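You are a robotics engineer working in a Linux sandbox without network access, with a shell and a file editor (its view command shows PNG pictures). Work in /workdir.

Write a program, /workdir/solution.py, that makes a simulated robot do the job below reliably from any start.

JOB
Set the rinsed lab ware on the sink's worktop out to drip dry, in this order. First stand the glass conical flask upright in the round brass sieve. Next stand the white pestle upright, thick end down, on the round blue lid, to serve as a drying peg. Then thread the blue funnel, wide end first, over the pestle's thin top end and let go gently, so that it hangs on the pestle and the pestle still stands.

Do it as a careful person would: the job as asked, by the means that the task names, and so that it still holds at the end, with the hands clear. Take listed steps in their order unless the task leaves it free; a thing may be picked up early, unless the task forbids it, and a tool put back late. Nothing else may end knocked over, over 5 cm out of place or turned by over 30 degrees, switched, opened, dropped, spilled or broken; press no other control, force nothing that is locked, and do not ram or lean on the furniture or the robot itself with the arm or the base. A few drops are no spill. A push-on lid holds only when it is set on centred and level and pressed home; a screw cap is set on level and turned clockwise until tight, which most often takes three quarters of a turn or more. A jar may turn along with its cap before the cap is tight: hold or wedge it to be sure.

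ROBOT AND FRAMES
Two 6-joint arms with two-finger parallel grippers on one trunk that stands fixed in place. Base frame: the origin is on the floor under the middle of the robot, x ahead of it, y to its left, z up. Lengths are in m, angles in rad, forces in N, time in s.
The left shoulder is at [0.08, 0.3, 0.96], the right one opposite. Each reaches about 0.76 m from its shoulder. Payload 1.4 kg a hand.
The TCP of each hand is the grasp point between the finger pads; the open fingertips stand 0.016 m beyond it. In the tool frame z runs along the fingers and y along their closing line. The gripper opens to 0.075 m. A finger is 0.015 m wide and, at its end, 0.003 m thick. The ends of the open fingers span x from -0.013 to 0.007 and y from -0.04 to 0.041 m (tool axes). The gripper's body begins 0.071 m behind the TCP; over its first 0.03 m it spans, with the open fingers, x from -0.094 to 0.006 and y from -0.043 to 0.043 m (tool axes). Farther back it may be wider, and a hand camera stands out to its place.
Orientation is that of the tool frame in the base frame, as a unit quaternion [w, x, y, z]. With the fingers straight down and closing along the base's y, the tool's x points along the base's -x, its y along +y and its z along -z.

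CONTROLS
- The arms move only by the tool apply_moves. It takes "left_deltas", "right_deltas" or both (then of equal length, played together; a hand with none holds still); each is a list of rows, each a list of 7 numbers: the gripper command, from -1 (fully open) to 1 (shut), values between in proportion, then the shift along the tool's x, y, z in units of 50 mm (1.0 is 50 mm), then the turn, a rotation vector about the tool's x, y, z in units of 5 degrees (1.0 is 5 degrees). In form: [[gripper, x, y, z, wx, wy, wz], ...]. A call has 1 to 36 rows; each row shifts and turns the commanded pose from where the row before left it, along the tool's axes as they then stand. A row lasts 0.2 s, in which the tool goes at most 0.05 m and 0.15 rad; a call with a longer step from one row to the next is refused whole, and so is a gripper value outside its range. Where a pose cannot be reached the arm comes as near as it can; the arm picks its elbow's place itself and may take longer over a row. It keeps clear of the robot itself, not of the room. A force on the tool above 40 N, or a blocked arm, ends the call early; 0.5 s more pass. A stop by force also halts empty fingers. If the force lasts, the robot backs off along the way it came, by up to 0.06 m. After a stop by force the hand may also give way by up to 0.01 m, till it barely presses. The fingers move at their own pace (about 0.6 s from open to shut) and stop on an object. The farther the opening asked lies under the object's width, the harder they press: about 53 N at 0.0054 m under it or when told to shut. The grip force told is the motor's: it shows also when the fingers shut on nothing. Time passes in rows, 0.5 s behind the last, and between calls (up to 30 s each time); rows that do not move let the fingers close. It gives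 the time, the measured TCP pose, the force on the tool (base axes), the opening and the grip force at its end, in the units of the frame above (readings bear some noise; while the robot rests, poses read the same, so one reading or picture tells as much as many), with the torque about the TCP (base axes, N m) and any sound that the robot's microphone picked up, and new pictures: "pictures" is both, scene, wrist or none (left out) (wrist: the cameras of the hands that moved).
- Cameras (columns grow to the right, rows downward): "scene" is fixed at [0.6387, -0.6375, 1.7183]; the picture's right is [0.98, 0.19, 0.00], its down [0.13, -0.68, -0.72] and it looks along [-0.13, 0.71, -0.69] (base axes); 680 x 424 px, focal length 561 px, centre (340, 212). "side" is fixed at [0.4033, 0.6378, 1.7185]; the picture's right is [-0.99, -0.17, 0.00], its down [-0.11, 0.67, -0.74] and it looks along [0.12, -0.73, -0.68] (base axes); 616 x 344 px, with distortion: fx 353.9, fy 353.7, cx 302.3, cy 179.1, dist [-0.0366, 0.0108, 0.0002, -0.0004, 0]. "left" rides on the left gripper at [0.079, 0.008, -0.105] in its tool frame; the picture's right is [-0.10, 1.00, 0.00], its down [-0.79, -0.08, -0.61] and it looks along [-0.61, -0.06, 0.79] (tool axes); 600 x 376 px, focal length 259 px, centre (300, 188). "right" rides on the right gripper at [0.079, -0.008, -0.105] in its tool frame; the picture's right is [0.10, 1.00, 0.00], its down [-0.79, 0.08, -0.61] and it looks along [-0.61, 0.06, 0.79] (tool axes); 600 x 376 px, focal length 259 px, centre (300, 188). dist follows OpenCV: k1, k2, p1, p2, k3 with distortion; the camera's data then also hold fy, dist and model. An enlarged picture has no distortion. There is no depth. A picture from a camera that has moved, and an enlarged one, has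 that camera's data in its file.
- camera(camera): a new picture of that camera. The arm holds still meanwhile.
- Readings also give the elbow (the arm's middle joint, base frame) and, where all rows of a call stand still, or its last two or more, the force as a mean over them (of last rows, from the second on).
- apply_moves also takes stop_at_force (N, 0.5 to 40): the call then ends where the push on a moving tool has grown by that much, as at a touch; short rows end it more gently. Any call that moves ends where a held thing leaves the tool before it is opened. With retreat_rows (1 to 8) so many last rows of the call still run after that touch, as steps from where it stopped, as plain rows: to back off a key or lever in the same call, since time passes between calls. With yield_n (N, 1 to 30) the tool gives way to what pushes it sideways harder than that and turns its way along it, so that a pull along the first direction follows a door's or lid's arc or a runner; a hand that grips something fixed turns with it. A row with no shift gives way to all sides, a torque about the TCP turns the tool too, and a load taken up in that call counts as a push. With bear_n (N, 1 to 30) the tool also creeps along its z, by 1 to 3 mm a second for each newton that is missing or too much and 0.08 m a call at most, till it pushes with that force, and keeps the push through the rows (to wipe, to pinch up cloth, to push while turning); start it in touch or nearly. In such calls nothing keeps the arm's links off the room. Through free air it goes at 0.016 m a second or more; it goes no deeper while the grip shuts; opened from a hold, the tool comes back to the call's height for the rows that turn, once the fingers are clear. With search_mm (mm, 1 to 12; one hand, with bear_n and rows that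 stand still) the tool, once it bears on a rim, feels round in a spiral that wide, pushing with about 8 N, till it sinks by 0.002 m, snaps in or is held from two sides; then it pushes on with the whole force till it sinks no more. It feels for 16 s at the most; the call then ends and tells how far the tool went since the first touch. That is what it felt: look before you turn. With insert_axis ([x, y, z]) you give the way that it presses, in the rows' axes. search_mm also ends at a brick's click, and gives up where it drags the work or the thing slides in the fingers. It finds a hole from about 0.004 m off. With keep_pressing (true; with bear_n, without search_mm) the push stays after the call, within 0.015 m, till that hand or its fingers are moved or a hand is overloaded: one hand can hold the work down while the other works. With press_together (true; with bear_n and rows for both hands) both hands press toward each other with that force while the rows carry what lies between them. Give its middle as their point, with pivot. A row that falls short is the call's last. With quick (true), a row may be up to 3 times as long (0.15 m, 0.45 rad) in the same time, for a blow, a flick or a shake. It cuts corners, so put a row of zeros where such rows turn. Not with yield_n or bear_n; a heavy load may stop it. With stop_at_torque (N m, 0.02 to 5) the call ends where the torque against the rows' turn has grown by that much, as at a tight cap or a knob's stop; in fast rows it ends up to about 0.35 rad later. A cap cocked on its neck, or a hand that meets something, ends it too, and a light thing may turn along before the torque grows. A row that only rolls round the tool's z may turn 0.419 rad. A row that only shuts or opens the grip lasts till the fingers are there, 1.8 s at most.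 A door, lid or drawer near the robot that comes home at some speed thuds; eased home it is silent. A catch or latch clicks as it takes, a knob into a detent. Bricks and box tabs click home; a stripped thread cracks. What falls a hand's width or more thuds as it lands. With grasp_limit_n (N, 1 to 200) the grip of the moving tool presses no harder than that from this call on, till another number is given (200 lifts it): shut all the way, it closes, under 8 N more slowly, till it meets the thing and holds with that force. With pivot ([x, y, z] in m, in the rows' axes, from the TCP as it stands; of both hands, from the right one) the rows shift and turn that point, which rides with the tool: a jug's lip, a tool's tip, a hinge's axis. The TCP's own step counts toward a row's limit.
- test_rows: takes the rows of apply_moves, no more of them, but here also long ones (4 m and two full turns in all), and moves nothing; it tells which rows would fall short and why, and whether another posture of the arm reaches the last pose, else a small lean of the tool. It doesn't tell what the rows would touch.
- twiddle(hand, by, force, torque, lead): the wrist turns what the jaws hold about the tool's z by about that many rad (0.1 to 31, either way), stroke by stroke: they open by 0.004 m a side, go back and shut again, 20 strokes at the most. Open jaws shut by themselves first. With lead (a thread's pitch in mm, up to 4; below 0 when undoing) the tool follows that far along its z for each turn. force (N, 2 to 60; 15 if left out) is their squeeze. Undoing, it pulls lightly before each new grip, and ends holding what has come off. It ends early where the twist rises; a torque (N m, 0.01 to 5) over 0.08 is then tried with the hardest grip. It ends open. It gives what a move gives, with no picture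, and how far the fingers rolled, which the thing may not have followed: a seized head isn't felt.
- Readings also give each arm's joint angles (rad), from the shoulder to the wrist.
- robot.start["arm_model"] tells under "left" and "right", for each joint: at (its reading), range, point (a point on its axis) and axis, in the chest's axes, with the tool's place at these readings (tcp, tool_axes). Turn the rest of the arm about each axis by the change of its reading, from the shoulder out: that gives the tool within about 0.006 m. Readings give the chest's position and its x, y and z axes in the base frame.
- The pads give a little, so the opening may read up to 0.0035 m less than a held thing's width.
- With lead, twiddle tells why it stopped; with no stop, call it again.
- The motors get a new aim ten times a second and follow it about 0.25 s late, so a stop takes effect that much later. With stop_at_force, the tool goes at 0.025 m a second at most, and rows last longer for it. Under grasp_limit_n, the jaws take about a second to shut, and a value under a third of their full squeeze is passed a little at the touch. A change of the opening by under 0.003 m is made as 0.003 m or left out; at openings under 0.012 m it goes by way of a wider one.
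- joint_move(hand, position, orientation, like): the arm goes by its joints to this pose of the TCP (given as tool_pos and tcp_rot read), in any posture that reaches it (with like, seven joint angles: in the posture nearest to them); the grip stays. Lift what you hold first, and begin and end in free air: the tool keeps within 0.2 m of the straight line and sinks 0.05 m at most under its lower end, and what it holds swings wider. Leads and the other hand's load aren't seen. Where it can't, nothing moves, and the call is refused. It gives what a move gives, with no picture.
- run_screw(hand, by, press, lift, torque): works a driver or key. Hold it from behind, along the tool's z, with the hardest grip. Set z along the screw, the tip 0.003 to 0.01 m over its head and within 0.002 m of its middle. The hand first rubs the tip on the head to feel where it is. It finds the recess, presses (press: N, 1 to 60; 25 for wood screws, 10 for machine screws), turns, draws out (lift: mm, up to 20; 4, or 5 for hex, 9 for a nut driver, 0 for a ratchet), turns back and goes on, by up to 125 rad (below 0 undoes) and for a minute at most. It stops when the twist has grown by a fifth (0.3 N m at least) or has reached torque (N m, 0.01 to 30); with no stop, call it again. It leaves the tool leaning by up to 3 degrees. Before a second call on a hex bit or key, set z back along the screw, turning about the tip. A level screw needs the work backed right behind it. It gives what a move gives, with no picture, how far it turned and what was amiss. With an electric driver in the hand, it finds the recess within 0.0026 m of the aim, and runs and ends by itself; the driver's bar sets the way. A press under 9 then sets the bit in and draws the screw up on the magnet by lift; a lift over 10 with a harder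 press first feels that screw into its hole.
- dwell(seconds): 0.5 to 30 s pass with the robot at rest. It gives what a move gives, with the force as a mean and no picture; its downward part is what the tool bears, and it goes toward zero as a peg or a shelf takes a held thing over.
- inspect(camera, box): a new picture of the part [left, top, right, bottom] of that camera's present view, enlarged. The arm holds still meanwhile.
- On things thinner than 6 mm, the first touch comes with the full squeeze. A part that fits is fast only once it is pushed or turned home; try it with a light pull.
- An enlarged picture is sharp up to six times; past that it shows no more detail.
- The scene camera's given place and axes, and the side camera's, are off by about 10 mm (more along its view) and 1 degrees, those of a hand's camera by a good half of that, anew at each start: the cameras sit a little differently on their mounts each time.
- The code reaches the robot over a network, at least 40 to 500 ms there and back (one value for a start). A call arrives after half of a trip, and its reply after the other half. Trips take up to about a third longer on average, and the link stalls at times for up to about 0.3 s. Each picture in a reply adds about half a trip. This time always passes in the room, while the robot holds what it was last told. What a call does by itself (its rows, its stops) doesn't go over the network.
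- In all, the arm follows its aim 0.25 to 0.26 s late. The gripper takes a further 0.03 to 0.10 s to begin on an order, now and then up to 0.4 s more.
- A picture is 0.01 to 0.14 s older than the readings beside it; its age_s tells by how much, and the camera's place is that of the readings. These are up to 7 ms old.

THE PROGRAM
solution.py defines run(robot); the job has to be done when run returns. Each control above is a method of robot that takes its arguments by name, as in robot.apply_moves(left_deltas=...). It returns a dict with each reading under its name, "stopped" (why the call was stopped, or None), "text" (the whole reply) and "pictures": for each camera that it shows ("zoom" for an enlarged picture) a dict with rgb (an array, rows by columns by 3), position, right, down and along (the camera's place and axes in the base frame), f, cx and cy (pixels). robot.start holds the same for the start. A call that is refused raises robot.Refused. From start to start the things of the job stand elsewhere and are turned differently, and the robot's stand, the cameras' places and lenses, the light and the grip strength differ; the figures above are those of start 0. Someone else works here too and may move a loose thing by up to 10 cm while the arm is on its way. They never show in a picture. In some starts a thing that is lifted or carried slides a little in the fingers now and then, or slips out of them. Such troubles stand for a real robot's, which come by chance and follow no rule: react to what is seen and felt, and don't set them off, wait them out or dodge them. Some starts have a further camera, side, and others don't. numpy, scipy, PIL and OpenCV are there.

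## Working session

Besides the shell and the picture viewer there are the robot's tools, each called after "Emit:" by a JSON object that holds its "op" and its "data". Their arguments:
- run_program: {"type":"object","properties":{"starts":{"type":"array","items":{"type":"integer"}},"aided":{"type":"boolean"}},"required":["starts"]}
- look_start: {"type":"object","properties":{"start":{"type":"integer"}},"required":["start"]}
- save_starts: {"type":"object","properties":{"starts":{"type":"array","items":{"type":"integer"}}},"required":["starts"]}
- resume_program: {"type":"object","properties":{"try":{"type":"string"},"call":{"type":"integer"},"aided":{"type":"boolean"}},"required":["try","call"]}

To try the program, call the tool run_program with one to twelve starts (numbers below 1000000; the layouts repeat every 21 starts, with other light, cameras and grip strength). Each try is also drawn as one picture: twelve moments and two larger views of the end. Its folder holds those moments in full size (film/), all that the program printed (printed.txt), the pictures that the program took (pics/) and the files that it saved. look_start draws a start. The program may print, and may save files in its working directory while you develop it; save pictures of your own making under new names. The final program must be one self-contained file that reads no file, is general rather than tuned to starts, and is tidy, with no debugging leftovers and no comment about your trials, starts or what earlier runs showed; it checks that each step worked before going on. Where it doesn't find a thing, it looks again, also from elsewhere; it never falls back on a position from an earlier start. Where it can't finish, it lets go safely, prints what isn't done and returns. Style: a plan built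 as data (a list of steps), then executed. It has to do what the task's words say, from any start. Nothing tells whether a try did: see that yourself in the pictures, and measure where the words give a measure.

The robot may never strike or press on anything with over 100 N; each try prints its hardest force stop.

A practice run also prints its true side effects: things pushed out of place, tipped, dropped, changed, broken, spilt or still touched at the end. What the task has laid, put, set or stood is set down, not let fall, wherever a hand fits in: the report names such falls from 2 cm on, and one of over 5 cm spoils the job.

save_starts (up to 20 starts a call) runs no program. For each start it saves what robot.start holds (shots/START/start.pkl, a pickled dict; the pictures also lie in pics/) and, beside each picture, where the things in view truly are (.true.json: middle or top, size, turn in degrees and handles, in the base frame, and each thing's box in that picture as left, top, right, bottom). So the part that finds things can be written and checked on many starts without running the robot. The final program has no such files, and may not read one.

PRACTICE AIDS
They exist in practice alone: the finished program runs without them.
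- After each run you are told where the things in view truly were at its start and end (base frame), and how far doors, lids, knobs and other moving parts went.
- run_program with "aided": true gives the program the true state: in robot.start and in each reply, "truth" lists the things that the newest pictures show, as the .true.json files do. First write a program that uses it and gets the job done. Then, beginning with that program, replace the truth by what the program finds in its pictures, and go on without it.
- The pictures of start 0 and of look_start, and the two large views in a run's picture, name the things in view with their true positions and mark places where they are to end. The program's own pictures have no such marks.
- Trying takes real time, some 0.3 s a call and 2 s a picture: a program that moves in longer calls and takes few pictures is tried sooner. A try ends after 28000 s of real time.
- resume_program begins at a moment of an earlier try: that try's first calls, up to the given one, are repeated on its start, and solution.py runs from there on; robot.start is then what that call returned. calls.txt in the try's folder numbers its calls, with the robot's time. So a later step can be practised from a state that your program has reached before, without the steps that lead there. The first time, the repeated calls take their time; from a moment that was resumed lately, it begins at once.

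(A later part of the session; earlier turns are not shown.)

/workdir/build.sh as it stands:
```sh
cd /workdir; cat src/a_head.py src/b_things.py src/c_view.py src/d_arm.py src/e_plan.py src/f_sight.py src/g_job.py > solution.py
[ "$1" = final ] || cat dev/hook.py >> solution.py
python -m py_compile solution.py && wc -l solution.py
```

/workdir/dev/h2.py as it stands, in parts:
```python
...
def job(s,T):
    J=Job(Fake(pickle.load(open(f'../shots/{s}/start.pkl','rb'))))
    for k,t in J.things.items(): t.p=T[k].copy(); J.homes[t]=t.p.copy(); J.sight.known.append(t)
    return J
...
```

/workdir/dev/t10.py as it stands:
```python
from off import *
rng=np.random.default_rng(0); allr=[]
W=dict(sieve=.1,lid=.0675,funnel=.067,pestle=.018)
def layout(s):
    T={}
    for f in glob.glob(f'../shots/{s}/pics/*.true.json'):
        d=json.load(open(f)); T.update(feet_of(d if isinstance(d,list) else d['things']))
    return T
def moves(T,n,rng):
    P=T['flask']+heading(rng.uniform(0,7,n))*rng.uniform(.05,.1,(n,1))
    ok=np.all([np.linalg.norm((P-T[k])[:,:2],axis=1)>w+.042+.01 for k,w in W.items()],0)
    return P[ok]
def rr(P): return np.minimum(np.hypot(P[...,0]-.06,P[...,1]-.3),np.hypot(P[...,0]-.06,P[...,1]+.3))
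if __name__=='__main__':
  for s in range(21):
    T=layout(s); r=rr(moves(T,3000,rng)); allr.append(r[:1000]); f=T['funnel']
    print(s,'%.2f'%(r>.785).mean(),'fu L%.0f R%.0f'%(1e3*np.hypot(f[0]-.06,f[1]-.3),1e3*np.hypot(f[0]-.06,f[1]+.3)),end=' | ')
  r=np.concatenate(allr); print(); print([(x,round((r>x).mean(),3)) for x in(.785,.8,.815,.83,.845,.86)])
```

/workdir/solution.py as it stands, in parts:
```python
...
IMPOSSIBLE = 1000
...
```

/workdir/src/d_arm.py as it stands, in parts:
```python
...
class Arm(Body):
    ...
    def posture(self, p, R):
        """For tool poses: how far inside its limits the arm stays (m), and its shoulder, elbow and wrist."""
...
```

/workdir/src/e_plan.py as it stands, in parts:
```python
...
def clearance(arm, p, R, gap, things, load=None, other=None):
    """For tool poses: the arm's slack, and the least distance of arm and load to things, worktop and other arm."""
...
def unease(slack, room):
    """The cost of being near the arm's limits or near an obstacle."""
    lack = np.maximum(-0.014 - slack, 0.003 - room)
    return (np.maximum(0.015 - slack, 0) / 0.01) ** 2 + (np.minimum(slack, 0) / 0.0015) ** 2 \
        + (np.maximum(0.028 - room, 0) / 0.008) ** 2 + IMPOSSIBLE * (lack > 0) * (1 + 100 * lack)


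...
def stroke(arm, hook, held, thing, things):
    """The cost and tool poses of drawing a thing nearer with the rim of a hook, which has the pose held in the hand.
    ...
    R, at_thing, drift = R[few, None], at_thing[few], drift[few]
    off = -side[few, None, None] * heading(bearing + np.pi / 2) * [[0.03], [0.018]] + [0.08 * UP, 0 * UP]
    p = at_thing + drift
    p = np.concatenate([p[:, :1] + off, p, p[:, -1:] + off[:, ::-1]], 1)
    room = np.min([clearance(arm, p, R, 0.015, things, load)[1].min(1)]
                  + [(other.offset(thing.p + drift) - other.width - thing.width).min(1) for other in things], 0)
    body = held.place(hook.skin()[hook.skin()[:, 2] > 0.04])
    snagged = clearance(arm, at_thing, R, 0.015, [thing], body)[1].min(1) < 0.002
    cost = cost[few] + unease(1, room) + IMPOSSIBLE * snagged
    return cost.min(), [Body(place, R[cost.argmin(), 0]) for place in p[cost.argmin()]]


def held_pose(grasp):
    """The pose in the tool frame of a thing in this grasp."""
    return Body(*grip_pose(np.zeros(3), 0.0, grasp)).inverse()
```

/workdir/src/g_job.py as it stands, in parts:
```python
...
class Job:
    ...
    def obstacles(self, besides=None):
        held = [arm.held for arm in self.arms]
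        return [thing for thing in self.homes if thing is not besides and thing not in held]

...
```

```bash
cd /workdir; cat src/f_sight.py dev/hook.py; cat dev/res.py; cat dev/sum.py; cat dev/show.sh; cat dev/ed.py
```

```text
def variances(shift, tilt):
    """A pose's covariance from its spread in mm and in degrees."""
    return np.diag(np.r_[np.ones(3) * shift / 1000, np.ones(3) * np.radians(tilt)] ** 2)


def carried(body, by):
    """How a small twist of the frame by moves a body that rides with it."""
    link = np.eye(6)
    link[:3, 3:] = np.cross(body.p - by.p, np.eye(3))
    return link


class Sight:
    """Where things, arms and cameras are, and how surely: a Kalman filter over their poses, fed by pictures."""
    EASE = ("sieve", "funnel", "lid", "flask", "pestle")

    def __init__(self, robot, arms):
        self.robot, self.arms = robot, arms
        hands = {arm.name: arm for arm in arms}
        self.cameras = sorted((Camera(name, picture, hands.get(name)) for name, picture in robot.start["pictures"].items()),
                              key=lambda camera: camera.rig in arms)
        self.things = {name: Thing(name) for name in self.EASE}
        self.known = []
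        self.bodies = [camera.rig for camera in self.cameras] + list(self.things.values())
        self.doubt = np.zeros((6 * len(self.bodies),) * 2)
        for camera in self.cameras:
            self.forget(camera.rig, variances(8, 3) if camera.rig in arms else variances(10, 0.8))

    def pick_out(self, body):
        """The matrix that takes a body's twist out of the twists of all."""
        return np.eye(len(self.doubt))[6 * self.bodies.index(body):][:6]

    def relation(self, body, frame):
        """The matrix that gives a body's twist against a frame."""
        return self.pick_out(body) - carried(body, frame) @ self.pick_out(frame)

    def between(self, body, frame):
        H = self.relation(body, frame)
        return H @ self.doubt @ H.T

    def loosen(self, body, noise, rider=None):
        G = self.pick_out(body) + (carried(rider, body).T @ self.pick_out(rider) if rider else 0)
        self.doubt += G.T @ noise @ G

    def forget(self, body, noise):
        keep = 1 - self.pick_out(body).sum(0)
        self.doubt *= np.outer(keep, keep)
        self.loosen(body, noise)

    def age(self):
        """Allow for the error that the arms' readings have gathered since the last look, and for slips."""
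        for arm in self.arms:
            twist, arm.sighted = arm.sighted.twist_to(arm.read), arm.read
            way = np.linalg.norm(twist[:3]) + 0.25 * np.linalg.norm(twist[3:])
            if way > 0.0005:
                self.loosen(arm, variances(min(0.7 + 30 * way, 7), min(0.2 + 5 * way, 1.5)), arm.held)
            if arm.held:
                self.loosen(arm.held, variances(min(0.5 + 30 * way, 3), min(0.5 + 30 * way, 3)))
        for thing in self.known:
            self.loosen(thing, variances(np.array([0.5, 0.5, 0.1]), 0.02))
        for camera in self.cameras:
            self.loosen(camera.rig, variances(0.2, 0.01))

    def calibrate(self, camera):
        """Find from the fingers' edges how a hand's camera really sits."""
        fingers = Fingers(camera.rig)
        seen, _, evidence = self.view(camera, fingers.outline(None)[0], 0.02, ()).locate(fingers, variances(9, 0.4))
        if evidence > SEEN:
            camera.mount = seen.inverse() @ camera.eye

    def view(self, camera, points, margin, arms):
        """An enlarged picture of the points with a margin round them, or None."""
        box = camera.box((points[:, None] + margin * np.vstack([np.eye(3), -np.eye(3)])).reshape(-1, 3))
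        return box and View(camera, self.robot.inspect(camera=camera.name, box=box)["pictures"]["zoom"], arms)

    def update(self, view, thing):
        """Learn from one thing in one picture; gives the evidence that it is there."""
        rig = view.camera.rig
        H, before = self.relation(thing, rig), self.between(thing, rig)
        seen, after, evidence = view.locate(thing, before, self.besides(thing))
        if evidence > SEEN:
            gain, relative = self.doubt @ H.T @ np.linalg.inv(before), rig.inverse() @ seen
            for _ in range(3):
                for body, twist in zip(self.bodies, (gain @ thing.twist_to(rig @ relative)).reshape(-1, 6)):
                    body.put(body.moved(twist))
            self.doubt -= gain @ (before - after) @ gain.T
        return evidence

    def best_cameras(self, things, count, own=None):
        """The cameras that have the clearest view of the things, the working hand's own last."""
        def share(camera):
            view = View(camera, camera.first, self.arms)
            parts = [view.outline(thing, self.besides(thing), 40) for thing in things]
            return np.mean([free * view.project(points, tangents)[2].mean() if free else 0
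                            for points, tangents, free in parts])

        shares = {camera: share(camera) for camera in self.cameras if camera.rig is not own}
        best = [camera for camera in sorted(shares, key=shares.get, reverse=True)[:count] if shares[camera] > 0.1]
        return sorted(best, key=self.cameras.index) + [camera for camera in self.cameras if camera.rig is own]

    def besides(self, thing):
        return [other for other in self.known if other is not thing]

    def look(self, things, cameras):
        """Learn from pictures of these things; gives for each known thing the evidence that it is there."""
        self.age()
        votes = dict.fromkeys(sorted(self.known, key=lambda thing: self.EASE.index(thing.name)), 0.0)
        for camera in cameras:
            unsure = max(np.sqrt(np.trace(self.between(thing, camera.rig)[:3, :3])) for thing in things)
            view = self.view(camera, np.vstack([thing.place(thing.skin()) for thing in things]),
                             0.012 + 1.5 * unsure, self.arms)
            for thing in votes:
                if view and votes[thing] > -0.2:
                    votes[thing] += self.update(view, thing)
        return votes

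    def stand(self, thing, foot, spread_mm):
        """Take a thing to stand upright about there, on the worktop or in the dish that lies there."""
        dishes = [other for other in self.besides(thing) if other.room and other.offset(foot) < other.width]
        thing.put(Body([*foot[:2], dishes[0].at(dishes[0].floor)[2] if dishes else WORKTOP]))
        loose = 3 if dishes or thing.name == "sieve" else 1
        self.forget(thing, variances(np.array([spread_mm, spread_mm, 0.4 * loose]), 0.2 * loose))

    def confirm(self, thing, foot):
        """Look closely whether a thing stands about there; if it does not, nothing is learnt."""
        self.age()
        doubt, poses = self.doubt.copy(), [Body(body.p, body.R) for body in self.bodies]
        self.known = self.besides(thing) + [thing]
        self.stand(thing, foot, 12)
        if self.look([thing], self.best_cameras([thing], 4))[thing] > 0.15:
            return True
        self.known, self.doubt = self.besides(thing), doubt
        for body, pose in zip(self.bodies, poses):
            body.put(pose)
        return False

    def find(self, things, centre, radius):
        """Search the worktop round centre for standing things, with all cameras."""
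        self.age()
        side = span(radius, 0.004)
        feet = grid(side + centre[0], side + centre[1], [WORKTOP])
        inside = (np.linalg.norm(feet - centre, axis=1) < radius) & (feet[:, 0] > 0.3) & (feet[:, 0] < 1.0)
        region = feet[inside][::7]
        views = [self.view(camera, np.vstack([region, region + 0.14 * UP]), 0.04, self.arms) for camera in self.cameras]
        for thing in things:
            total = np.zeros(len(feet))
            for view in filter(None, views):
                found = np.full(len(feet), -1.0)
                found[inside] = view.sweep(thing, feet[inside])
                unsure = 0.002 + min(np.sqrt(np.trace(self.between(other, view.camera.rig)[:3, :3]))
                                     for other in self.known or [thing])
                slack = -0.04 * (span(2.5 * unsure, 0.004) / unsure) ** 2
                found = grey_dilation(found.reshape(len(side), -1), structure=slack[None])
                total += grey_dilation(found, structure=slack[:, None]).ravel()
            for other in self.known:
                if thing.room or not other.room:
                    total[other.offset(feet) < other.width + thing.width - 0.01] = -np.inf
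            for _ in range(3):
                foot = feet[total.argmax()]
                if total.max() < 0.1 or self.confirm(thing, foot):
                    break
                total[np.linalg.norm(feet - foot, axis=1) < 0.035] = -np.inf


# ---------------- development hook ----------------
import pickle, time, traceback
FULL={'flask':'conical flask','sieve':'test sieve','pestle':'porcelain pestle','lid':'quicklime tub lid','funnel':'funnel'}
HALF={'flask':.0725,'sieve':.025,'pestle':.06,'lid':.006,'funnel':.0625}
np.set_printoptions(precision=1,suppress=True,linewidth=200)
DEV=dict(n=0,truth={},tilt={},calls=[],out=None,pics=0,job=None,rows=[],draw=True,t=0)
def say(*a): print('%3d'%DEV['n'],*a,file=DEV['out'],flush=True)
class Spy:
    def __init__(s,r): s.r=r; s.start=r.start; s.Refused=r.Refused; s.take(r.start)
    def take(s,r):
        DEV['t']=r.get('clock',DEV['t'])
        for t in r.get('truth',[]):
            for k,n in FULL.items():
                if t['name']==n and 'centre' in t:
                    p=np.array(t['centre'])
                    if k=='funnel': p-=0.01*heading(np.radians(t.get('yaw',0)))
                    j=DEV['job']
                    if j and k in DEV['truth'] and not any(a.held is j.things[k] for a in j.arms) and np.linalg.norm(p-DEV['truth'][k])>.0035:
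                        say('  TRUE MOVE',k,(p-DEV['truth'][k])*1000,'tilt',t.get('tilt'),'to',p*1000,'hands',[int(1000*np.linalg.norm(a.p-DEV['truth'][k])) for a in j.arms])
                    DEV['truth'][k]=p; DEV['tilt'][k]=t.get('tilt')
    def __getattr__(s,name):
        def f(**k):
            r=getattr(s.r,name)(**k); DEV['n']+=1; s.take(r); DEV['pics']+=len(r.get('pictures') or ())
            DEV['calls'].append((name,k,dict(r,pictures={c:dict(p,rgb=None) for c,p in (r.get('pictures') or {}).items()})))
            if r.get('stopped') or 'sound' in r: say('  STOP',r.get('stopped'),r.get('sound'))
            return r
        return f
def wrap(cls,name,before=None,after=None):
    f=getattr(cls,name)
    def g(s,*a,**k):
        if before: before(s,*a,**k)
        try: r=f(s,*a,**k)
        except Trouble as e:
            if not getattr(e,'told',0): e.told=1; say('  TROUBLE',e)
            raise
        if after: after(s,r,*a,**k)
        return r
    setattr(cls,name,g)
EV=[]
def rel(j,a,b):
    T=DEV['truth']
    return (a.at(HALF[a.name])-b.at(HALF[b.name])-T[a.name]+T[b.name])*1000 if a.name in T and b.name in T else ''
def after_look(S,votes,things,cams):
    j=DEV['job']; o=[]
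    for v in dict.fromkeys(e[0] for e in EV):
        o.append(v.camera.name[:2]+':'+','.join('%s%d'%(t.name[:2],100*e) for w,t,e in EV if w is v and e))
        if DEV['draw']:
            im=v.image.astype(np.uint8)[...,::-1].copy()
            for th in S.known:
                P,T,_=v.outline(th,S.besides(th),120)
                uv,n,ok=v.project(P,T)
                for u in uv[ok]: cv2.circle(im,tuple(np.round(u*16).astype(int)),12,(0,0,255),-1,cv2.LINE_AA,4)
            cv2.putText(im,'%d %s'%(v.n,o[-1]),(4,14),0,.5,(0,255,255),1); cv2.imwrite('o%03d.jpg'%v.n,im,[1,80])
    EV.clear(); th=things[0] if len(things)<3 else None; x=''
    if th and len(S.known)>1:
        ref=things[1] if len(things)>1 else S.things['lid' if th.name!='lid' and S.things['lid'] in S.known else 'sieve']
        if ref is not th: x='%s err%s sd%s tilt%.1f/%s'%(th.name,rel(j,th,ref),np.sqrt(np.diag(S.between(th,ref))[:3])*1000,th.tilt,DEV['tilt'].get(th.name))
        if len(things)>1: x+=' at%s'%((th.p-ref.at(ref.floor))*1000)
    if cams and cams[-1].rig in j.arms:
        a=cams[-1].rig; x+=' arm%s%s'%(np.round((a.p-a.read.p)*1000),np.degrees(rotvec_of(a.read.R.T@a.R)))
        DEV['rows'].append((DEV['n'],a.name,a.read.p,a.read.R,a.p,a.R,a.held and a.held.name,a.lead,{k:(t.at(HALF[k]),DEV['truth'].get(k)) for k,t in S.things.items() if t in S.known}))
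    say(' '.join(o),x)
wrap(Sight,'update',after=lambda s,r,v,t:EV.append((v,t,r)))
wrap(Sight,'view',after=lambda s,r,*a:r and setattr(r,'n',DEV['n']))
wrap(Sight,'look',after=after_look)
wrap(Sight,'find',before=lambda s,t,c,r:say('FIND',[x.name for x in t],r))
wrap(Sight,'confirm',after=lambda s,r,t,f:say('  confirm',t.name,r,f*1000,'true',DEV['truth'].get(t.name,0)*1000))
wrap(Job,'wake',before=lambda s:DEV.update(job=s))
wrap(Job,'choose',after=lambda s,r,t,u,arms:say('PICK' if len(arms)>1 else 'again',t.name,r[0].name,'r%.3f'%np.hypot(*(t.p-r[0].base)[:2]),'pitch%.0f'%np.degrees(r[1][0]),r[1][1:]*1000,'yaw%.0f'%np.degrees(r[2]-r[0].bearing(t.p))))
wrap(Job,'place',before=lambda s,a,w,u=None,st=0:say('PLACE',a.held.name,u and u.name,'gap%.1f'%(a.gap*1000),held_grasp(a)*[57.3,1000,1000],'cost%.0f'%w.cost))
_stroke=stroke
def stroke(arm,hook,held,thing,things):
    c,w=_stroke(arm,hook,held,thing,things)
    if arm.held: say('stroke',arm.name,'r%.0f cost%.0f'%(1e3*arm.distance(thing.p),c),arm.to_polar(w[2])*[57.3,1e3,1e3,57.3,57.3,57.3],'shift',(w[-1].p-w[0].p)*1e3)
    return c,w
wrap(Job,'let_go',before=lambda s,a:say('LET GO'))
for _n in('check','travel','search','pick','perch','withdraw','draw_nearer'): wrap(Job,_n)
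wrap(Arm,'slide',after=lambda s,r,g,*a,**k:say('   slide miss',s.twist_to(g)*[1e3,1e3,1e3,57,57,57],'lead',s.lead*[1e3,1e3,1e3,57,57,57]))
_run=run
def run(robot):
    DEV['out']=open('out.txt','w'); t0=time.time()
    spy=Spy(robot)
    if 'RESUME' in globals():
        spy.start=pickle.load(open('/workdir/runs/%s/log.pkl'%RESUME[0],'rb'))['start']; init=Job.__init__
        def resumed(s,r):
            init(s,r)
            for a in s.arms: a.note(robot.start); a.aim=Body(*RESUME[1][a.name]); a.sighted=a.read
        Job.__init__=resumed
    try: _run(spy)
    except Exception: say(traceback.format_exc()); print(traceback.format_exc()[-600:])
    finally:
        say('END sim %.0f real %.0f cpu %.0f pics %d'%(DEV['t'],time.time()-t0,time.process_time(),DEV['pics']))
        pickle.dump(dict(start=spy.start,calls=DEV['calls'],rows=DEV['rows']),open('log.pkl','wb'))
# res.py RUN CALL: append the resume data to solution.py
from jk import *
aims={}
for n,a,q,gap in track(sys.argv[1]):
    if n<=int(sys.argv[2]): aims[a.name]=(a.aim.p.tolist(),a.aim.R.tolist())
open('/workdir/solution.py','a').write('\nRESUME=%r\n'%((sys.argv[1],aims),))
import sys,re,glob
def tidy(l): return re.sub(r' \]',']',re.sub(r'\[ ','[',re.sub(r' +',' ',l.strip())))
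for pat in sys.argv[1:]:
  for d in sorted(glob.glob('/workdir/runs/'+pat)):
    L=[tidy(l) for l in open(d+'/out.txt')]; print('==',d.split('/')[-1]); o=[]
    for i,l in enumerate(L):
        if 'LET GO' in l:
            m=re.search(r'err(\S+ \S+ \S+) .*(tilt\S+)( at\[.*?\])?',L[i-1]); o.append('GO '+(' '.join(x or '' for x in m.groups()) if m else '?'))
        elif 'confirm' in l:
            if 'False' in l: o.append(l)
        elif 'FIND' in l:
            if int(l.split()[0])>8: o.append(l)
        elif 'PICK' in l: o.append('\n'+l.replace('PICK ',''))
        elif re.search('TRUE MOVE|TROUBLE|STOP|END|Error',l): o.append(l)
        elif 'PLACE' in l and ' None' in l: o.append(l)
    print(" | ".join(o).replace("the flask cannot be taken to the sieve from where it is","DEADEND").replace("\n"," ") if "-v" in sys.argv else " | ".join(x.strip() for x in o if not x.startswith("GO") and "FIND" not in x and not re.search(r"^.\d+ (pestle|funnel) ",x,re.S)).replace("the flask cannot be taken to the sieve from where it is","DEADEND"))
# show.sh run from to
awk -v a=$2 -v b=$3 '$1>=a && $1<=b' /workdir/runs/$1/out.txt | sed -E 's/ +/ /g; s/\[ /[/g; s/ \]/]/g' | cut -c1-200
A,B,C,D,E,F,G=['/workdir/src/'+x+'.py' for x in('a_head','b_things','c_view','d_arm','e_plan','f_sight','g_job')]
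def sub(f,a,b,n=1):
    s=open(f).read(); assert s.count(a)>=1,(f,a)
    if n==1: assert s.count(a)==1,(f,a,s.count(a))
    open(f,'w').write(s.replace(a,b))
def between(f,a,b,new):
    s=open(f).read(); assert s.count(a)==1,(f,a); i=s.index(a); j=s.index(b,i+1) if b else len(s)
    open(f,'w').write(s[:i]+new+s[j:])
```

```bash
cd /workdir; cp solution.py dev/sol013.py; sh build.sh; ls runs | tail -30; cd dev; python res.py 011_start12 68; tail -c 600 ../solution.py; sh show.sh 011_start12 50 90
```

```text
1383 solution.py
008_start0
008_start1
009_start0
010_start1
010_start10
010_start12
010_start19
010_start4
010_start5
011_start12
011_start17
011_start19
011_start3
011_start31
011_start5
011_start6
011_start9
012_start19
013_start12
013_start40
013_start41
013_start43
013_start44
013_start46
013_start49
013_start5
013_start50
013_start53
013_start55
013_start56
EV['rows']),open('log.pkl','wb'))

RESUME=('011_start12', {'left': ([0.26129072863891417, 0.1695558526071734, 1.1514399999967087], [[-0.6825597550294724, 0.543933947474428, 0.48810658835852033], [0.4424443064899166, 0.8391280359902691, -0.3163971789851645], [-0.5816830893783698, -6.853562961083656e-13, -0.8134155048505267]]), 'right': ([0.29009450682670884, -0.22527577534362017, 1.1569276047328099], [[-0.7755128460912154, -0.2681831638495417, 0.5715396890638051], [-0.19915761499595375, 0.9629886939503205, 0.18162879648607444], [-0.5990960440001463, 0.0270289835455612, -0.8002208220934185]])})
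 55 sc:fl39 si:fl39 ri:fl11 le:fl25 flask err[-0.3 -3.2 0.7] sd[1.8 2.7 1.1] tilt0.0/0 arm[-3. 3. -5.][0.8 2.5 -1.3]
 55 confirm flask True [880.9 -200. 910.] true [881. -193. 982.]
 55 TROUBLE the flask cannot be taken to the sieve from where it is
 55 FIND ['flask'] 0.13
 63 sc:fl39 si:fl39 ri:fl10 le:fl26 flask err[-0.4 -3.2 0.7] sd[2. 2.8 1.1] tilt0.0/0 arm[-3. 3. -5.][0.8 2.5 -1.3]
 63 confirm flask True [881. -199.7 910.] true [881. -193. 982.]
 63 TROUBLE the flask cannot be taken to the sieve from where it is
 68 sc:si30,fu19,li35,pe30 si:si34,fu25,li35,pe26 ri:si23,fu30,li35,pe23 le:si26,fu20,li36,pe30 arm[-4. 3. -5.][0.8 2.5 -1.3]
 68 END sim 58 real 153 cpu 20 pics 60
```

Emit:
{"op": "resume_program", "data": {"try": "011_start12", "call": 68, "aided": true}}

```text
start 12: the program ran to its end; ended at 219 s after 159 calls; force stops 0; side effects: none; picture: runs/014_start12/film.png
truly, at the start (base frame, m): conical flask middle [0.828, -0.218, 0.982], turned 117.0 degrees; test sieve middle [0.76, 0.094, 0.935], turned 89.0 degrees; porcelain pestle middle [0.599, -0.257, 0.97], turned -158.0 degrees; quicklime tub lid middle [0.541, -0.05, 0.916], turned -33.0 degrees; funnel middle [0.467, -0.197, 0.972], turned 135.0 degrees
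truly, at the end (base frame, m): conical flask middle [0.881, -0.193, 0.982], turned 116.0 degrees; test sieve middle [0.76, 0.094, 0.935], turned 89.0 degrees; porcelain pestle middle [0.599, -0.257, 0.97], turned -158.0 degrees; quicklime tub lid middle [0.541, -0.05, 0.916], turned -33.0 degrees; funnel middle [0.47, -0.195, 0.972], turned 135.0 degrees
truly, parts that move: lime remover bottle trigger turns from 0 (shut) to 20 (open) degrees: -0 at the start, -0 to -0 on the way, -0 at the end
the flask is out of reach
the flask is out of reach
the flask is out of reach
the flask is out of reach
the flask is out of reach
Not done: have the flask within reach, drawing it nearer with the funnel if need be
Not done: stand the flask upright in the sieve
Not done: stand the pestle upright on the lid
Not done: hang the funnel on the pestle
```

```bash
cd /workdir; sh dev/show.sh 014_start12 0 200 | grep -v "slide miss" | cut -c1-170 | head -70
```

```text
 4 FIND ['sieve', 'funnel', 'lid', 'flask', 'pestle'] 0.65
 12 sc:si24 si:si29 ri:si13 le:si16 arm[-0. 1. -5.][0.5 2.3 -2.]
 12 confirm sieve True [768. 90. 910.] true [760. 94. 935.]
 16 sc:fu21 si:fu25 ri:fu29 le:fu16 funnel err[-2.4 -0.7 0.6] sd[3.9 3.7 1.4] tilt0.0/0 arm[0. 5. -4.][0.6 2.4 -1.7]
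 16 confirm funnel True [480. -206. 910.] true [474.1 -204.1 972.]
 20 sc:fu8,li32 si:fu7,li17 ri:li33 le:fu6,li34 lid err[-1.8 -0.3 -0.4] sd[2.1 3. 0.9] tilt0.1/0 arm[1. 4. -3.][0.5 2.5 -1.7]
 20 confirm lid True [548. -50. 910.] true [541. -50. 916.]
 24 sc:fl40 si:fl44 ri:fl26 le:fl28 flask err[0.2 -1.4 0.5] sd[1.5 2.7 1.] tilt0.0/0 arm[1. 4. -4.][0.6 2.4 -1.6]
 24 confirm flask True [884. -198. 910.] true [881. -193. 982.]
 28 sc:fu18,pe31 si:fu13,li8,pe33 ri:fu11,fl5,pe10 le:pe23 pestle err[-0.8 -0. 0.1] sd[1.6 0.7 0.6] tilt0.0/0 arm[1. 5. -4.][0.6 2.4 -1.6]
 28 confirm pestle True [600. -258. 910.] true [599. -257. 970.]
 28 PICK funnel right r0.428 pitch50 [112. -2.] yaw0
 31 sc:si28,fu18,li35,fl32,pe27 ri:si14,fu29,li34,fl21,pe14 arm[-1. -1. -2.][0.8 0.9 -2.3]
 34 sc:si28,fu19,li35,fl35,pe30 ri:si22,fu22,li34,fl19,pe19 arm[0. -1. -1.][0.6 0.7 -2.3]
 39 sc:fu20,li9,pe33 si:fu10,pe22 le:fu16,li12,pe12 ri:si10,fu18,li20,fl14,pe18 funnel err[-0.9 -0.1 1.2] sd[1.2 0.6 0.4] tilt0.2/0 arm[1. -1. -2.][0.8 0.8 -2.4]
 39 again funnel right r0.428 pitch50 [112. -2.] yaw0
 46 sc:fu20,li9,pe34 ri:si19,fu19,li23,fl23,pe11 funnel err[-0.8 -0.2 1.1] sd[1.2 0.6 0.4] tilt0.2/0 arm[2. -3. -2.][0.8 0.8 -2.2]
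 49 sc:fu20,li9,pe32 ri:si12,fu17,li27,fl20,pe3 funnel err[-0.7 -0.2 1.] sd[1.2 0.6 0.4] tilt0.2/0 arm[2. -3. -2.][0.8 0.8 -2.3]
 54 sc:fu18,pe29 le:fu9,li8,pe21 ri:si29,fu15,li27,fl10,pe16 funnel err[-1.4 -0.3 0.8] sd[1.2 0.6 0.4] tilt1.0/1 arm[1. -2. -2.][0.6 0.8 -2.5]
 54 stroke right r832 cost1012 [8.7 757.9 1040.8 1.3 -8.6 -71.6] shift [-76.2 93. 0.]
 54 PLACE funnel None gap15.6 [50.1 110.4 -2.] cost49
 60 sc:fu17,pe28 si:fu15,pe30 le:fu22,li10,pe13 ri:si28,fu15,li25,fl10,pe15 funnel err[-1.1 -0.6 -0.1] sd[1.2 0.6 0.4] tilt1.5/1 arm[1. -2. -2.][0.7 0.8 -2.4]
 65 sc:fu16,pe29 le:fu24,li7,pe15 ri:si27,fu15,li26,fl9,pe14 funnel err[-0.6 0.2 0.7] sd[1.2 0.6 0.4] tilt0.0/0 arm[2. -4. -2.][0.7 0.8 -2.2]
 73 sc:fu12,li7,pe29 si:fu14,pe23 le:fu23,li8,pe15 ri:si29,fu15,li27,fl9,pe14 funnel err[-0.7 0.3 0.5] sd[1.2 0.6 0.4] tilt0.3/0 arm[2. -3. -2.][0.7 0.9 -2.4]
 82 sc:fu16,li9,pe28 si:fu14,pe22 le:fu24,li9,pe12 ri:si30,fu15,li26,fl8,pe11 funnel err[-1.2 0.5 0.1] sd[1.2 0.6 0.4] tilt0.4/0 arm[2. -3. -2.][0.8 0.8 -2.4]
 82 LET GO
 89 sc:fu21,li9,pe32 si:fu12,pe21 le:fu30,li9,pe15 ri:si13,fu20,li23,fl17,pe15 funnel err[-1.1 -0.3 0.9] sd[1.2 0.6 0.4] tilt0.2/0 arm[1. -1. -1.][0.7 0.9 -2.4]
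 89 PICK funnel right r0.429 pitch41 [100. -2.] yaw0
 95 sc:fu20,li9,pe35 si:fu4,pe22 le:fu31,li12,pe23 ri:si19,fu18,li21,fl27,pe18 funnel err[-1.1 -0.5 0.8] sd[1.2 0.6 0.4] tilt0.1/0 arm[1. -2. -4.][0.7 0.9 -2.5]
 95 again funnel right r0.429 pitch41 [100. -2.] yaw0
100 sc:fu20,li9,pe35 ri:si21,fu14,li26,fl12,pe10 funnel err[-0.9 -0.5 0.7] sd[1.2 0.6 0.3] tilt0.1/0 arm[3. -3. -4.][0.8 1. -2.3]
104 sc:fu20,li9,pe32 ri:si19,fu17,li34,fl13,pe8 funnel err[-0.9 -0.5 0.7] sd[1.2 0.6 0.3] tilt0.1/0 arm[3. -4. -3.][0.8 0.9 -2.4]
110 sc:fu15,pe29 le:fu22,li7,pe12 ri:si28,fu13,li29,fl17,pe14 funnel err[-1. -0.1 0.1] sd[1.2 0.7 0.4] tilt0.7/1 arm[2. -4. -3.][0.8 0.9 -2.3]
110 stroke right r831 cost32 [8.2 747.1 1041.5 1.8 -17.2 -71.6] shift [-45.8 143.5 0.]
110 stroke right r831 cost1027 [7.9 752.8 1044. 2. -8.6 -71.6] shift [-47.7 137. 0.]
110 TROUBLE the flask is out of reach
111 stroke right r831 cost32 [8.2 747.1 1041.5 1.8 -17.2 -71.6] shift [-45.8 143.5 0.]
111 stroke right r831 cost1027 [7.9 752.8 1044. 2. -8.6 -71.6] shift [-47.7 137. 0.]
111 TROUBLE the flask is out of reach
112 stroke right r831 cost32 [8.2 747.1 1041.5 1.8 -17.2 -71.6] shift [-45.8 143.5 0.]
112 stroke right r831 cost1027 [7.9 752.8 1044. 2. -8.6 -71.6] shift [-47.7 137. 0.]
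112 TROUBLE the flask is out of reach
113 stroke right r831 cost32 [8.2 747.1 1041.5 1.8 -17.2 -71.6] shift [-45.8 143.5 0.]
113 stroke right r831 cost1027 [7.9 752.8 1044. 2. -8.6 -71.6] shift [-47.7 137. 0.]
113 TROUBLE the flask is out of reach
114 stroke right r831 cost32 [8.2 747.1 1041.5 1.8 -17.2 -71.6] shift [-45.8 143.5 0.]
114 stroke right r831 cost1027 [7.9 752.8 1044. 2. -8.6 -71.6] shift [-47.7 137. 0.]
114 TROUBLE the flask is out of reach
115 PLACE funnel None gap16.3 [41.2 99.6 -2.3] cost25
119 sc:si29,fu10,li36,fl35,pe22 ri:si17,fu14 arm[0. -6. -1.][0.6 1.4 -2.]
122 sc:si29,fu9,li35,fl33,pe22 ri:si27,fu12,li12,fl6,pe16 arm[2. -4. -3.][0.8 1. -2.4]
127 sc:fu17,pe29 si:fu11,li4,pe27 le:fu21,li8,pe10 ri:si28,fu13,li21,fl11,pe21 funnel err[-1.1 -0.9 1.1] sd[1.2 0.6 0.4] tilt1.3/1 arm[2. -4. -3.][0.8 1. -2.3]
132 sc:fu15,pe27 le:fu23,li7,pe11 ri:si25,fu13,li30,fl20,pe17 funnel err[-0.9 -0. 1.1] sd[1.2 0.7 0.4] tilt0.1/0 arm[2. -4. -3.][0.8 0.9 -2.4]
137 sc:fu12,li8,pe29 si:fu11,pe24 le:fu23,li9,pe15 ri:si25,fu14,li35,fl9,pe23 funnel err[-1.1 -0.7 0.2] sd[1.2 0.6 0.4] tilt0.1/0 arm[3. -3. -3.][0.6 0.9 -2.5]
146 sc:fu15,li9,pe31 si:fu11,pe25 le:fu24,li9,pe14 ri:si25,fu15,li33,fl10,pe24 funnel err[-0.8 -0.5 0.3] sd[1.2 0.6 0.3] tilt0.6/0 arm[3. -3. -2.][0.5 0.8 -2.5]
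146 LET GO
153 sc:fu20,li10,pe35 si:fu5,pe25 le:fu30,li9,pe18 ri:si25,fu20,li24,fl25,pe13 funnel err[-0.6 -0.5 1.] sd[1.2 0.6 0.3] tilt0.2/0 arm[2. -2. -3.][0.6 0.9 -2.6]
159 sc:si27,fu19,li35,fl33,pe25 si:si34,fu25,li36,fl45,pe24 ri:si23,fu30,li35,fl17,pe27 le:si23,fu20,li36,fl10,pe28 arm[-1. 6. -7.][0.8 2.5 -1.1]
159 END sim 217 real 391 cpu 32 pics 98
```

View /workdir/runs/014_start12/film.png

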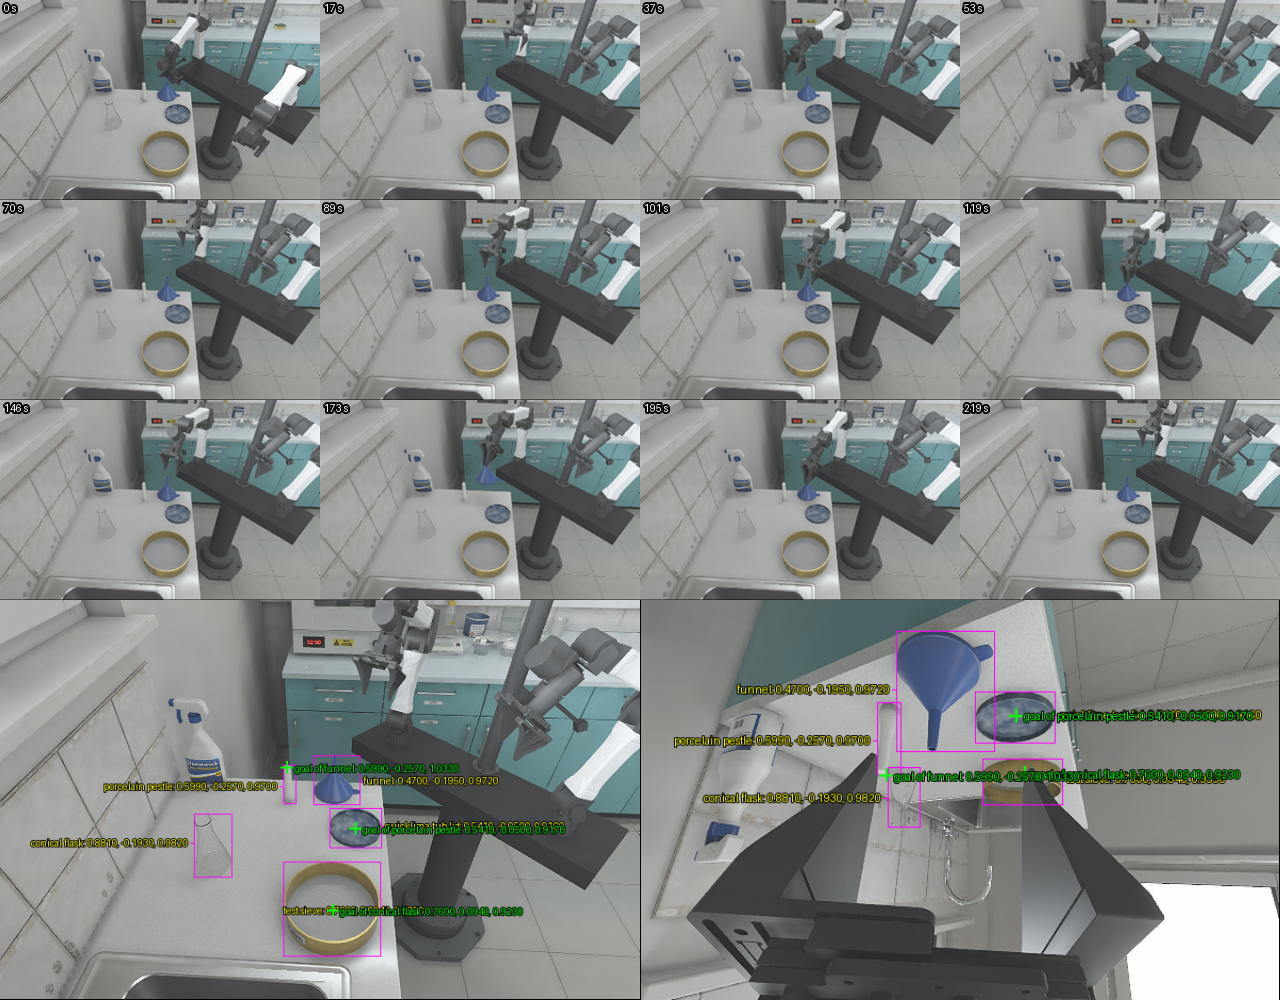

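```bash
cd /workdir/dev; cat off.py h2.py; sed -n 1,40p jk.py
```

```text
import sys,pickle,time,json,glob
src=''.join(open('/workdir/src/'+f).read() for f in ['a_head.py','b_things.py','c_view.py','d_arm.py','e_plan.py']+['f_sight.py','g_job.py'])
exec(compile(src,'src','exec'))
from mont import mont
np.set_printoptions(precision=3,suppress=True,linewidth=200)
FULL={'flask':'conical flask','sieve':'test sieve','pestle':'porcelain pestle','lid':'quicklime tub lid','funnel':'funnel'}
def feet_of(tr):
    out={}
    if isinstance(tr,dict): tr=list(tr.values())
    for k,n in FULL.items():
        for t in tr:
            if t['name']==n and 'foot_top_z' in t:
                p=np.array(t['centre']); p[2]=t['foot_top_z'][0]
                if k=='funnel': p-=0.01*heading(np.radians(t['yaw']))
                out[k]=p
    return out
class Fake:
    def __init__(s,start): s.start=start
def draw(v,things,col=(255,0,0),im=None):
    if im is None:
        im=v.image.astype(np.uint8).copy()
        m=cv2.resize((np.isfinite(v.clear)).astype(np.uint8),None,fx=4,fy=4,interpolation=cv2.INTER_NEAREST)[:im.shape[0],:im.shape[1]]>0
        im[m,1]=np.minimum(im[m,1].astype(int)+40,255)
    for th in things:
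        uv,n,ok=v.project(*th.outline(v.camera.eye.p))
        for u in uv[ok]: cv2.circle(im,tuple(np.round(u*16).astype(int)),12,col,-1,cv2.LINE_AA,4)
    return im

HALF={'flask':.0725,'sieve':.025,'pestle':.06,'lid':.006,'funnel':.0625}
def mids_of(tr):
    out={}
    if isinstance(tr,dict): tr=list(tr.values())
    for k,n in FULL.items():
        for t in tr:
            if t['name']==n and 'centre' in t:
                p=np.array(t['centre'])
                if k=='funnel': p-=0.01*heading(np.radians(t['yaw']))
                out[k]=p
    return out
def undist(p):
    if 'dist' not in p: return p
    K=np.array([[p['f'],0,p['cx']-.5],[0,p['fy'],p['cy']-.5],[0,0,1]]); N=K.copy(); N[1,1]=p['f']
    return dict(p,rgb=cv2.undistort(p['rgb'],K,np.array(p['dist']),None,N))
from t10 import *
def rollout(J):
    o=[]
    for _ in range(8):
        step=next((s for s in PLAN if not J.is_done(s)),None)
        if not step: return o
        th,ta,aim=J.things[step.thing],J.things[step.target],J.aim(step)
        try: a,g,y=J.choose(th,aim,J.arms)
        except Trouble as e:
            J.sight.known.append(th)
            if step is PLAN[1] and not J.is_done(PLAN[0]): continue
            return o+['FAIL '+th.name]
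        c=aim(a,g[None])[0]; d=J.ways_aside(a,th,aim,g[None])[0] if c>DETOUR+10 else None
        x='%s%s%.0f p%.0f d%.0f c%.0f'%(th.name[:2],a.name[0].upper(),1e3*a.distance(th.p),np.degrees(g[0]),g[2]*1e3,min(c,999))
        if d and d.cost<c: th.p=d.foot; x+=' RELAY'
        elif isinstance(step,Fetch):
            w=stroke(a,th,held_pose(g),ta,[t for t in J.obstacles(th) if t is not ta])[1]
            x+=' HOOK r%.0f %s'%(1e3*a.distance(ta.p),(a.to_polar(w[2])*[57.3,1e3,1e3,57.3,57.3,57.3])[2:].astype(int)); v=ta.p+w[-1].p-w[0].p-a.base; ta.p=a.base+unit(v*[1,1,0])*.745+WORKTOP*UP
        else: th.p=J.ways_on(a,th,ta,g[None])[0].foot
        if c>12 or step is PLAN[1] or 'HOOK' in x: o.append(x)
    return o+['LOOP']
def job(s,T):
    J=Job(Fake(pickle.load(open(f'../shots/{s}/start.pkl','rb'))))
    for k,t in J.things.items(): t.p=T[k].copy(); J.homes[t]=t.p.copy(); J.sight.known.append(t)
    return J
if __name__=='__main__':
  rng=np.random.default_rng(1)
  for s in eval(sys.argv[1]):
    T=layout(s); P=moves(T,400,rng); P=P[rr(P)>.785][:int(sys.argv[2])]
    for i,p in enumerate(P):
        J=job(s,T); J.things['flask'].p=p; t0=time.time()
        if s==19 and i==0: J.things['flask'].p=T['flask']; J.reach[J.things['flask']]=.765
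        print(s,' | '.join(rollout(J)),'%.0fs'%(time.time()-t0),flush=True)
from off import *
def angles(arm,p,R):
    centre=p+R@arm.WRIST; b=arm.bearing(centre); out=heading(b); side=heading(b+np.pi/2)
    z=R[:,2]; slope=np.arctan2(z[2],z@out); yaw=np.arcsin(z@side)
    link=out*np.cos(slope)+UP*np.sin(slope); down=np.cross(side,link)
    roll=np.arctan2(-R[:,1]@down,R[:,0]@down)
    w=centre-arm.WRIST_LINK*link-(arm.base+out*arm.shoulder[0]+UP*arm.shoulder[1]); L=np.hypot(w@out,w[2])
    c=lambda a,b_,o:np.arccos(np.clip((a*a+b_*b_-o*o)/(2*a*b_),-1,1))
    lift=np.arctan2(w[2],w@out)+c(arm.upper,L,arm.fore); el=np.pi-c(arm.upper,arm.fore,L)
    return np.array([b,lift,el,lift-el-slope,yaw,roll]),L
def track(run):
    L=pickle.load(open('../runs/%s/log.pkl'%run,'rb')); arms={s:Arm(Fake(L['start']),s) for s in('left','right')}
    held={}
    for n,side,rp,rR,p,R,h,lead,T in L['rows']: held[n]=h
    for n,(name,k,r) in enumerate(L['calls'],1):
        if name!='apply_moves': continue
        for s,a in arms.items():
            if s+'_deltas' in k:
                for row in k[s+'_deltas']: a.aim=a.aim@Body(np.array(row[1:4])*.05,turn(np.radians(5*np.array(row[4:]))))
                a.read=a.reading(r)
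                if r['stopped']: a.aim=a.read
                yield n,a,np.array(r[s+'_joint angles'])[[0,1,3,4,5,6]],r[s+'_finger_gap']
if __name__=='__main__':
    import sys
    for n,a,q,gap in track(sys.argv[1]):
        if int(sys.argv[2])<=n<=int(sys.argv[3]):
            qa,La=angles(a,a.aim.p,a.aim.R); qr,Lr=angles(a,a.read.p,a.read.R)
            print(n,a.name[0],'aim',qa,'lead',(qa-qr)*1000//1,'chk',(qr+q*[1,1,-1,-1,1,1]),'%.1f'%(1e3*(a.upper+a.fore-La)))
```

```bash
cd /workdir/dev; cat > h3.py <<'EOF'
from h2 import *
import inspect,re
s0=src[src.index('def stroke'):src.index('def held_pose')]
s0=s0.replace("    cost = cost[few] + unease(1, room) + IMPOSSIBLE * snagged","    global DBG; DBG=dict(par=np.c_[side,pitch,roll,yaw,extra,first][few],c=cost[few],room=room,snag=clearance(arm, at_thing, R, 0.015, [thing], body)[1].min(1),slack=arm.posture(at_thing + drift, R)[0].min(1),h=(high + touch[..., 2].max(1))[few])\n    cost = cost[few] + unease(1, room) + IMPOSSIBLE * snagged; DBG['tot']=cost")
exec(s0)
T=layout(12); J=job(12,T); fl,fu=J.things['flask'],J.things['funnel']; fl.p=np.array([.884,-.198,.91]); a=J.arms[1]
rng=np.random.default_rng(0)
for g in ([41.2,99.6,-2.3],[50,111,-2],[33,100,-2],[26,100,-2],[20,100,-2],[8,100,-2]):
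    h=held_pose(np.array(g)/[57.3,1e3,1e3])
    c,w=stroke(a,fu,h,fl,[t for t in J.obstacles(fu) if t is not fl]); print(g,c)
    for i in np.argsort(DBG['tot'])[:4]: print('   ',DBG['par'][i],'c%.0f room%.1f snag%.1f slack%.1f h%.0f'%(DBG['c'][i],*(1e3*DBG[k][i] for k in('room','snag','slack','h'))))
    print('   snag-free:',(DBG['snag']>.002).sum(),'room ok',(DBG['room']>.003).sum(),'reach ok',(DBG['c']<1000).sum())
EOF
python h3.py
```

```text
[41.2, 99.6, -2.3] 1029.8356964291515
    [-1.    0.    1.25  0.55  0.05  0.65] c22 room6.2 snag0.0 slack2.2 h93
    [1.   0.   1.25 0.55 0.05 0.65] c22 room3.5 snag0.0 slack2.2 h93
    [-1.    0.    1.25  0.55  0.05  0.5 ] c26 room5.0 snag0.0 slack4.3 h93
    [ 1.   -0.15  1.25  0.05  0.05  0.5 ] c32 room4.0 snag0.0 slack-5.1 h78
   snag-free: 49 room ok 4 reach ok 200
[50, 111, -2] 18.58995397638831
    [-1.   -0.3   0.45  0.3   0.01  0.85] c9 room3.6 snag14.0 slack-1.8 h71
    [ 1.   -0.15  1.25  0.05  0.05  0.85] c8 room14.0 snag0.0 slack2.0 h67
    [ 1.    -0.15   1.25   0.05   0.025  0.85 ] c5 room8.4 snag0.0 slack-0.1 h42
    [1.   0.   1.25 0.05 0.05 0.65] c12 room17.6 snag0.0 slack8.0 h76
   snag-free: 62 room ok 15 reach ok 200
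[33, 100, -2] 1024.4580833555299
    [-1.    0.    1.25  0.55  0.05  0.65] c18 room7.4 snag0.0 slack0.1 h84
    [1.   0.   1.25 0.55 0.05 0.65] c18 room4.4 snag0.0 slack0.1 h84
    [1.   0.   1.25 0.3  0.05 0.5 ] c17 room3.1 snag0.0 slack5.3 h78
    [-1.    0.    1.25  0.55  0.05  0.5 ] c24 room7.0 snag0.0 slack6.5 h91
   snag-free: 27 room ok 5 reach ok 200
[26, 100, -2] 1028.684694229116
    [-1.    0.    1.25  0.55  0.05  0.5 ] c20 room4.8 snag0.0 slack1.4 h83
    [1.   0.   1.25 0.55 0.05 0.5 ] c20 room4.4 snag0.0 slack1.4 h83
    [-1.    0.    1.25  0.55  0.05  0.65] c33 room5.6 snag0.0 slack-6.1 h77
    [1.   0.   1.25 0.55 0.05 0.65] c33 room-0.0 snag0.0 slack-6.1 h77
   snag-free: 19 room ok 5 reach ok 145
[20, 100, -2] 1045.879591575782
    [-1.    0.    1.25  0.55  0.05  0.5 ] c37 room3.9 snag0.0 slack-6.2 h76
    [1.   0.   1.25 0.55 0.05 0.5 ] c37 room2.4 snag0.0 slack-6.2 h76
    [-1.    0.    1.25  0.55  0.05  0.65] c1175 room1.6 snag0.0 slack-14.6 h71
    [1.   0.   1.25 0.55 0.05 0.65] c1175 room1.2 snag0.0 slack-14.6 h71
   snag-free: 16 room ok 1 reach ok 71
[8, 100, -2] 4873.253681400042
    [-1.    0.    1.25  0.55  0.05  0.5 ] c2601 room0.4 snag0.0 slack-26.6 h71
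    [1.   0.   1.25 0.55 0.05 0.5 ] c2601 room0.0 snag0.0 slack-26.6 h71
    [ 1.    -0.3    1.25   0.55   0.025  0.5  ] c70 room-38.0 snag0.0 slack-11.1 h49
    [ 1.   -0.3   1.25  0.55  0.01  0.5 ] c98 room-40.0 snag0.0 slack-13.5 h34
   snag-free: 18 room ok 0 reach ok 8
```

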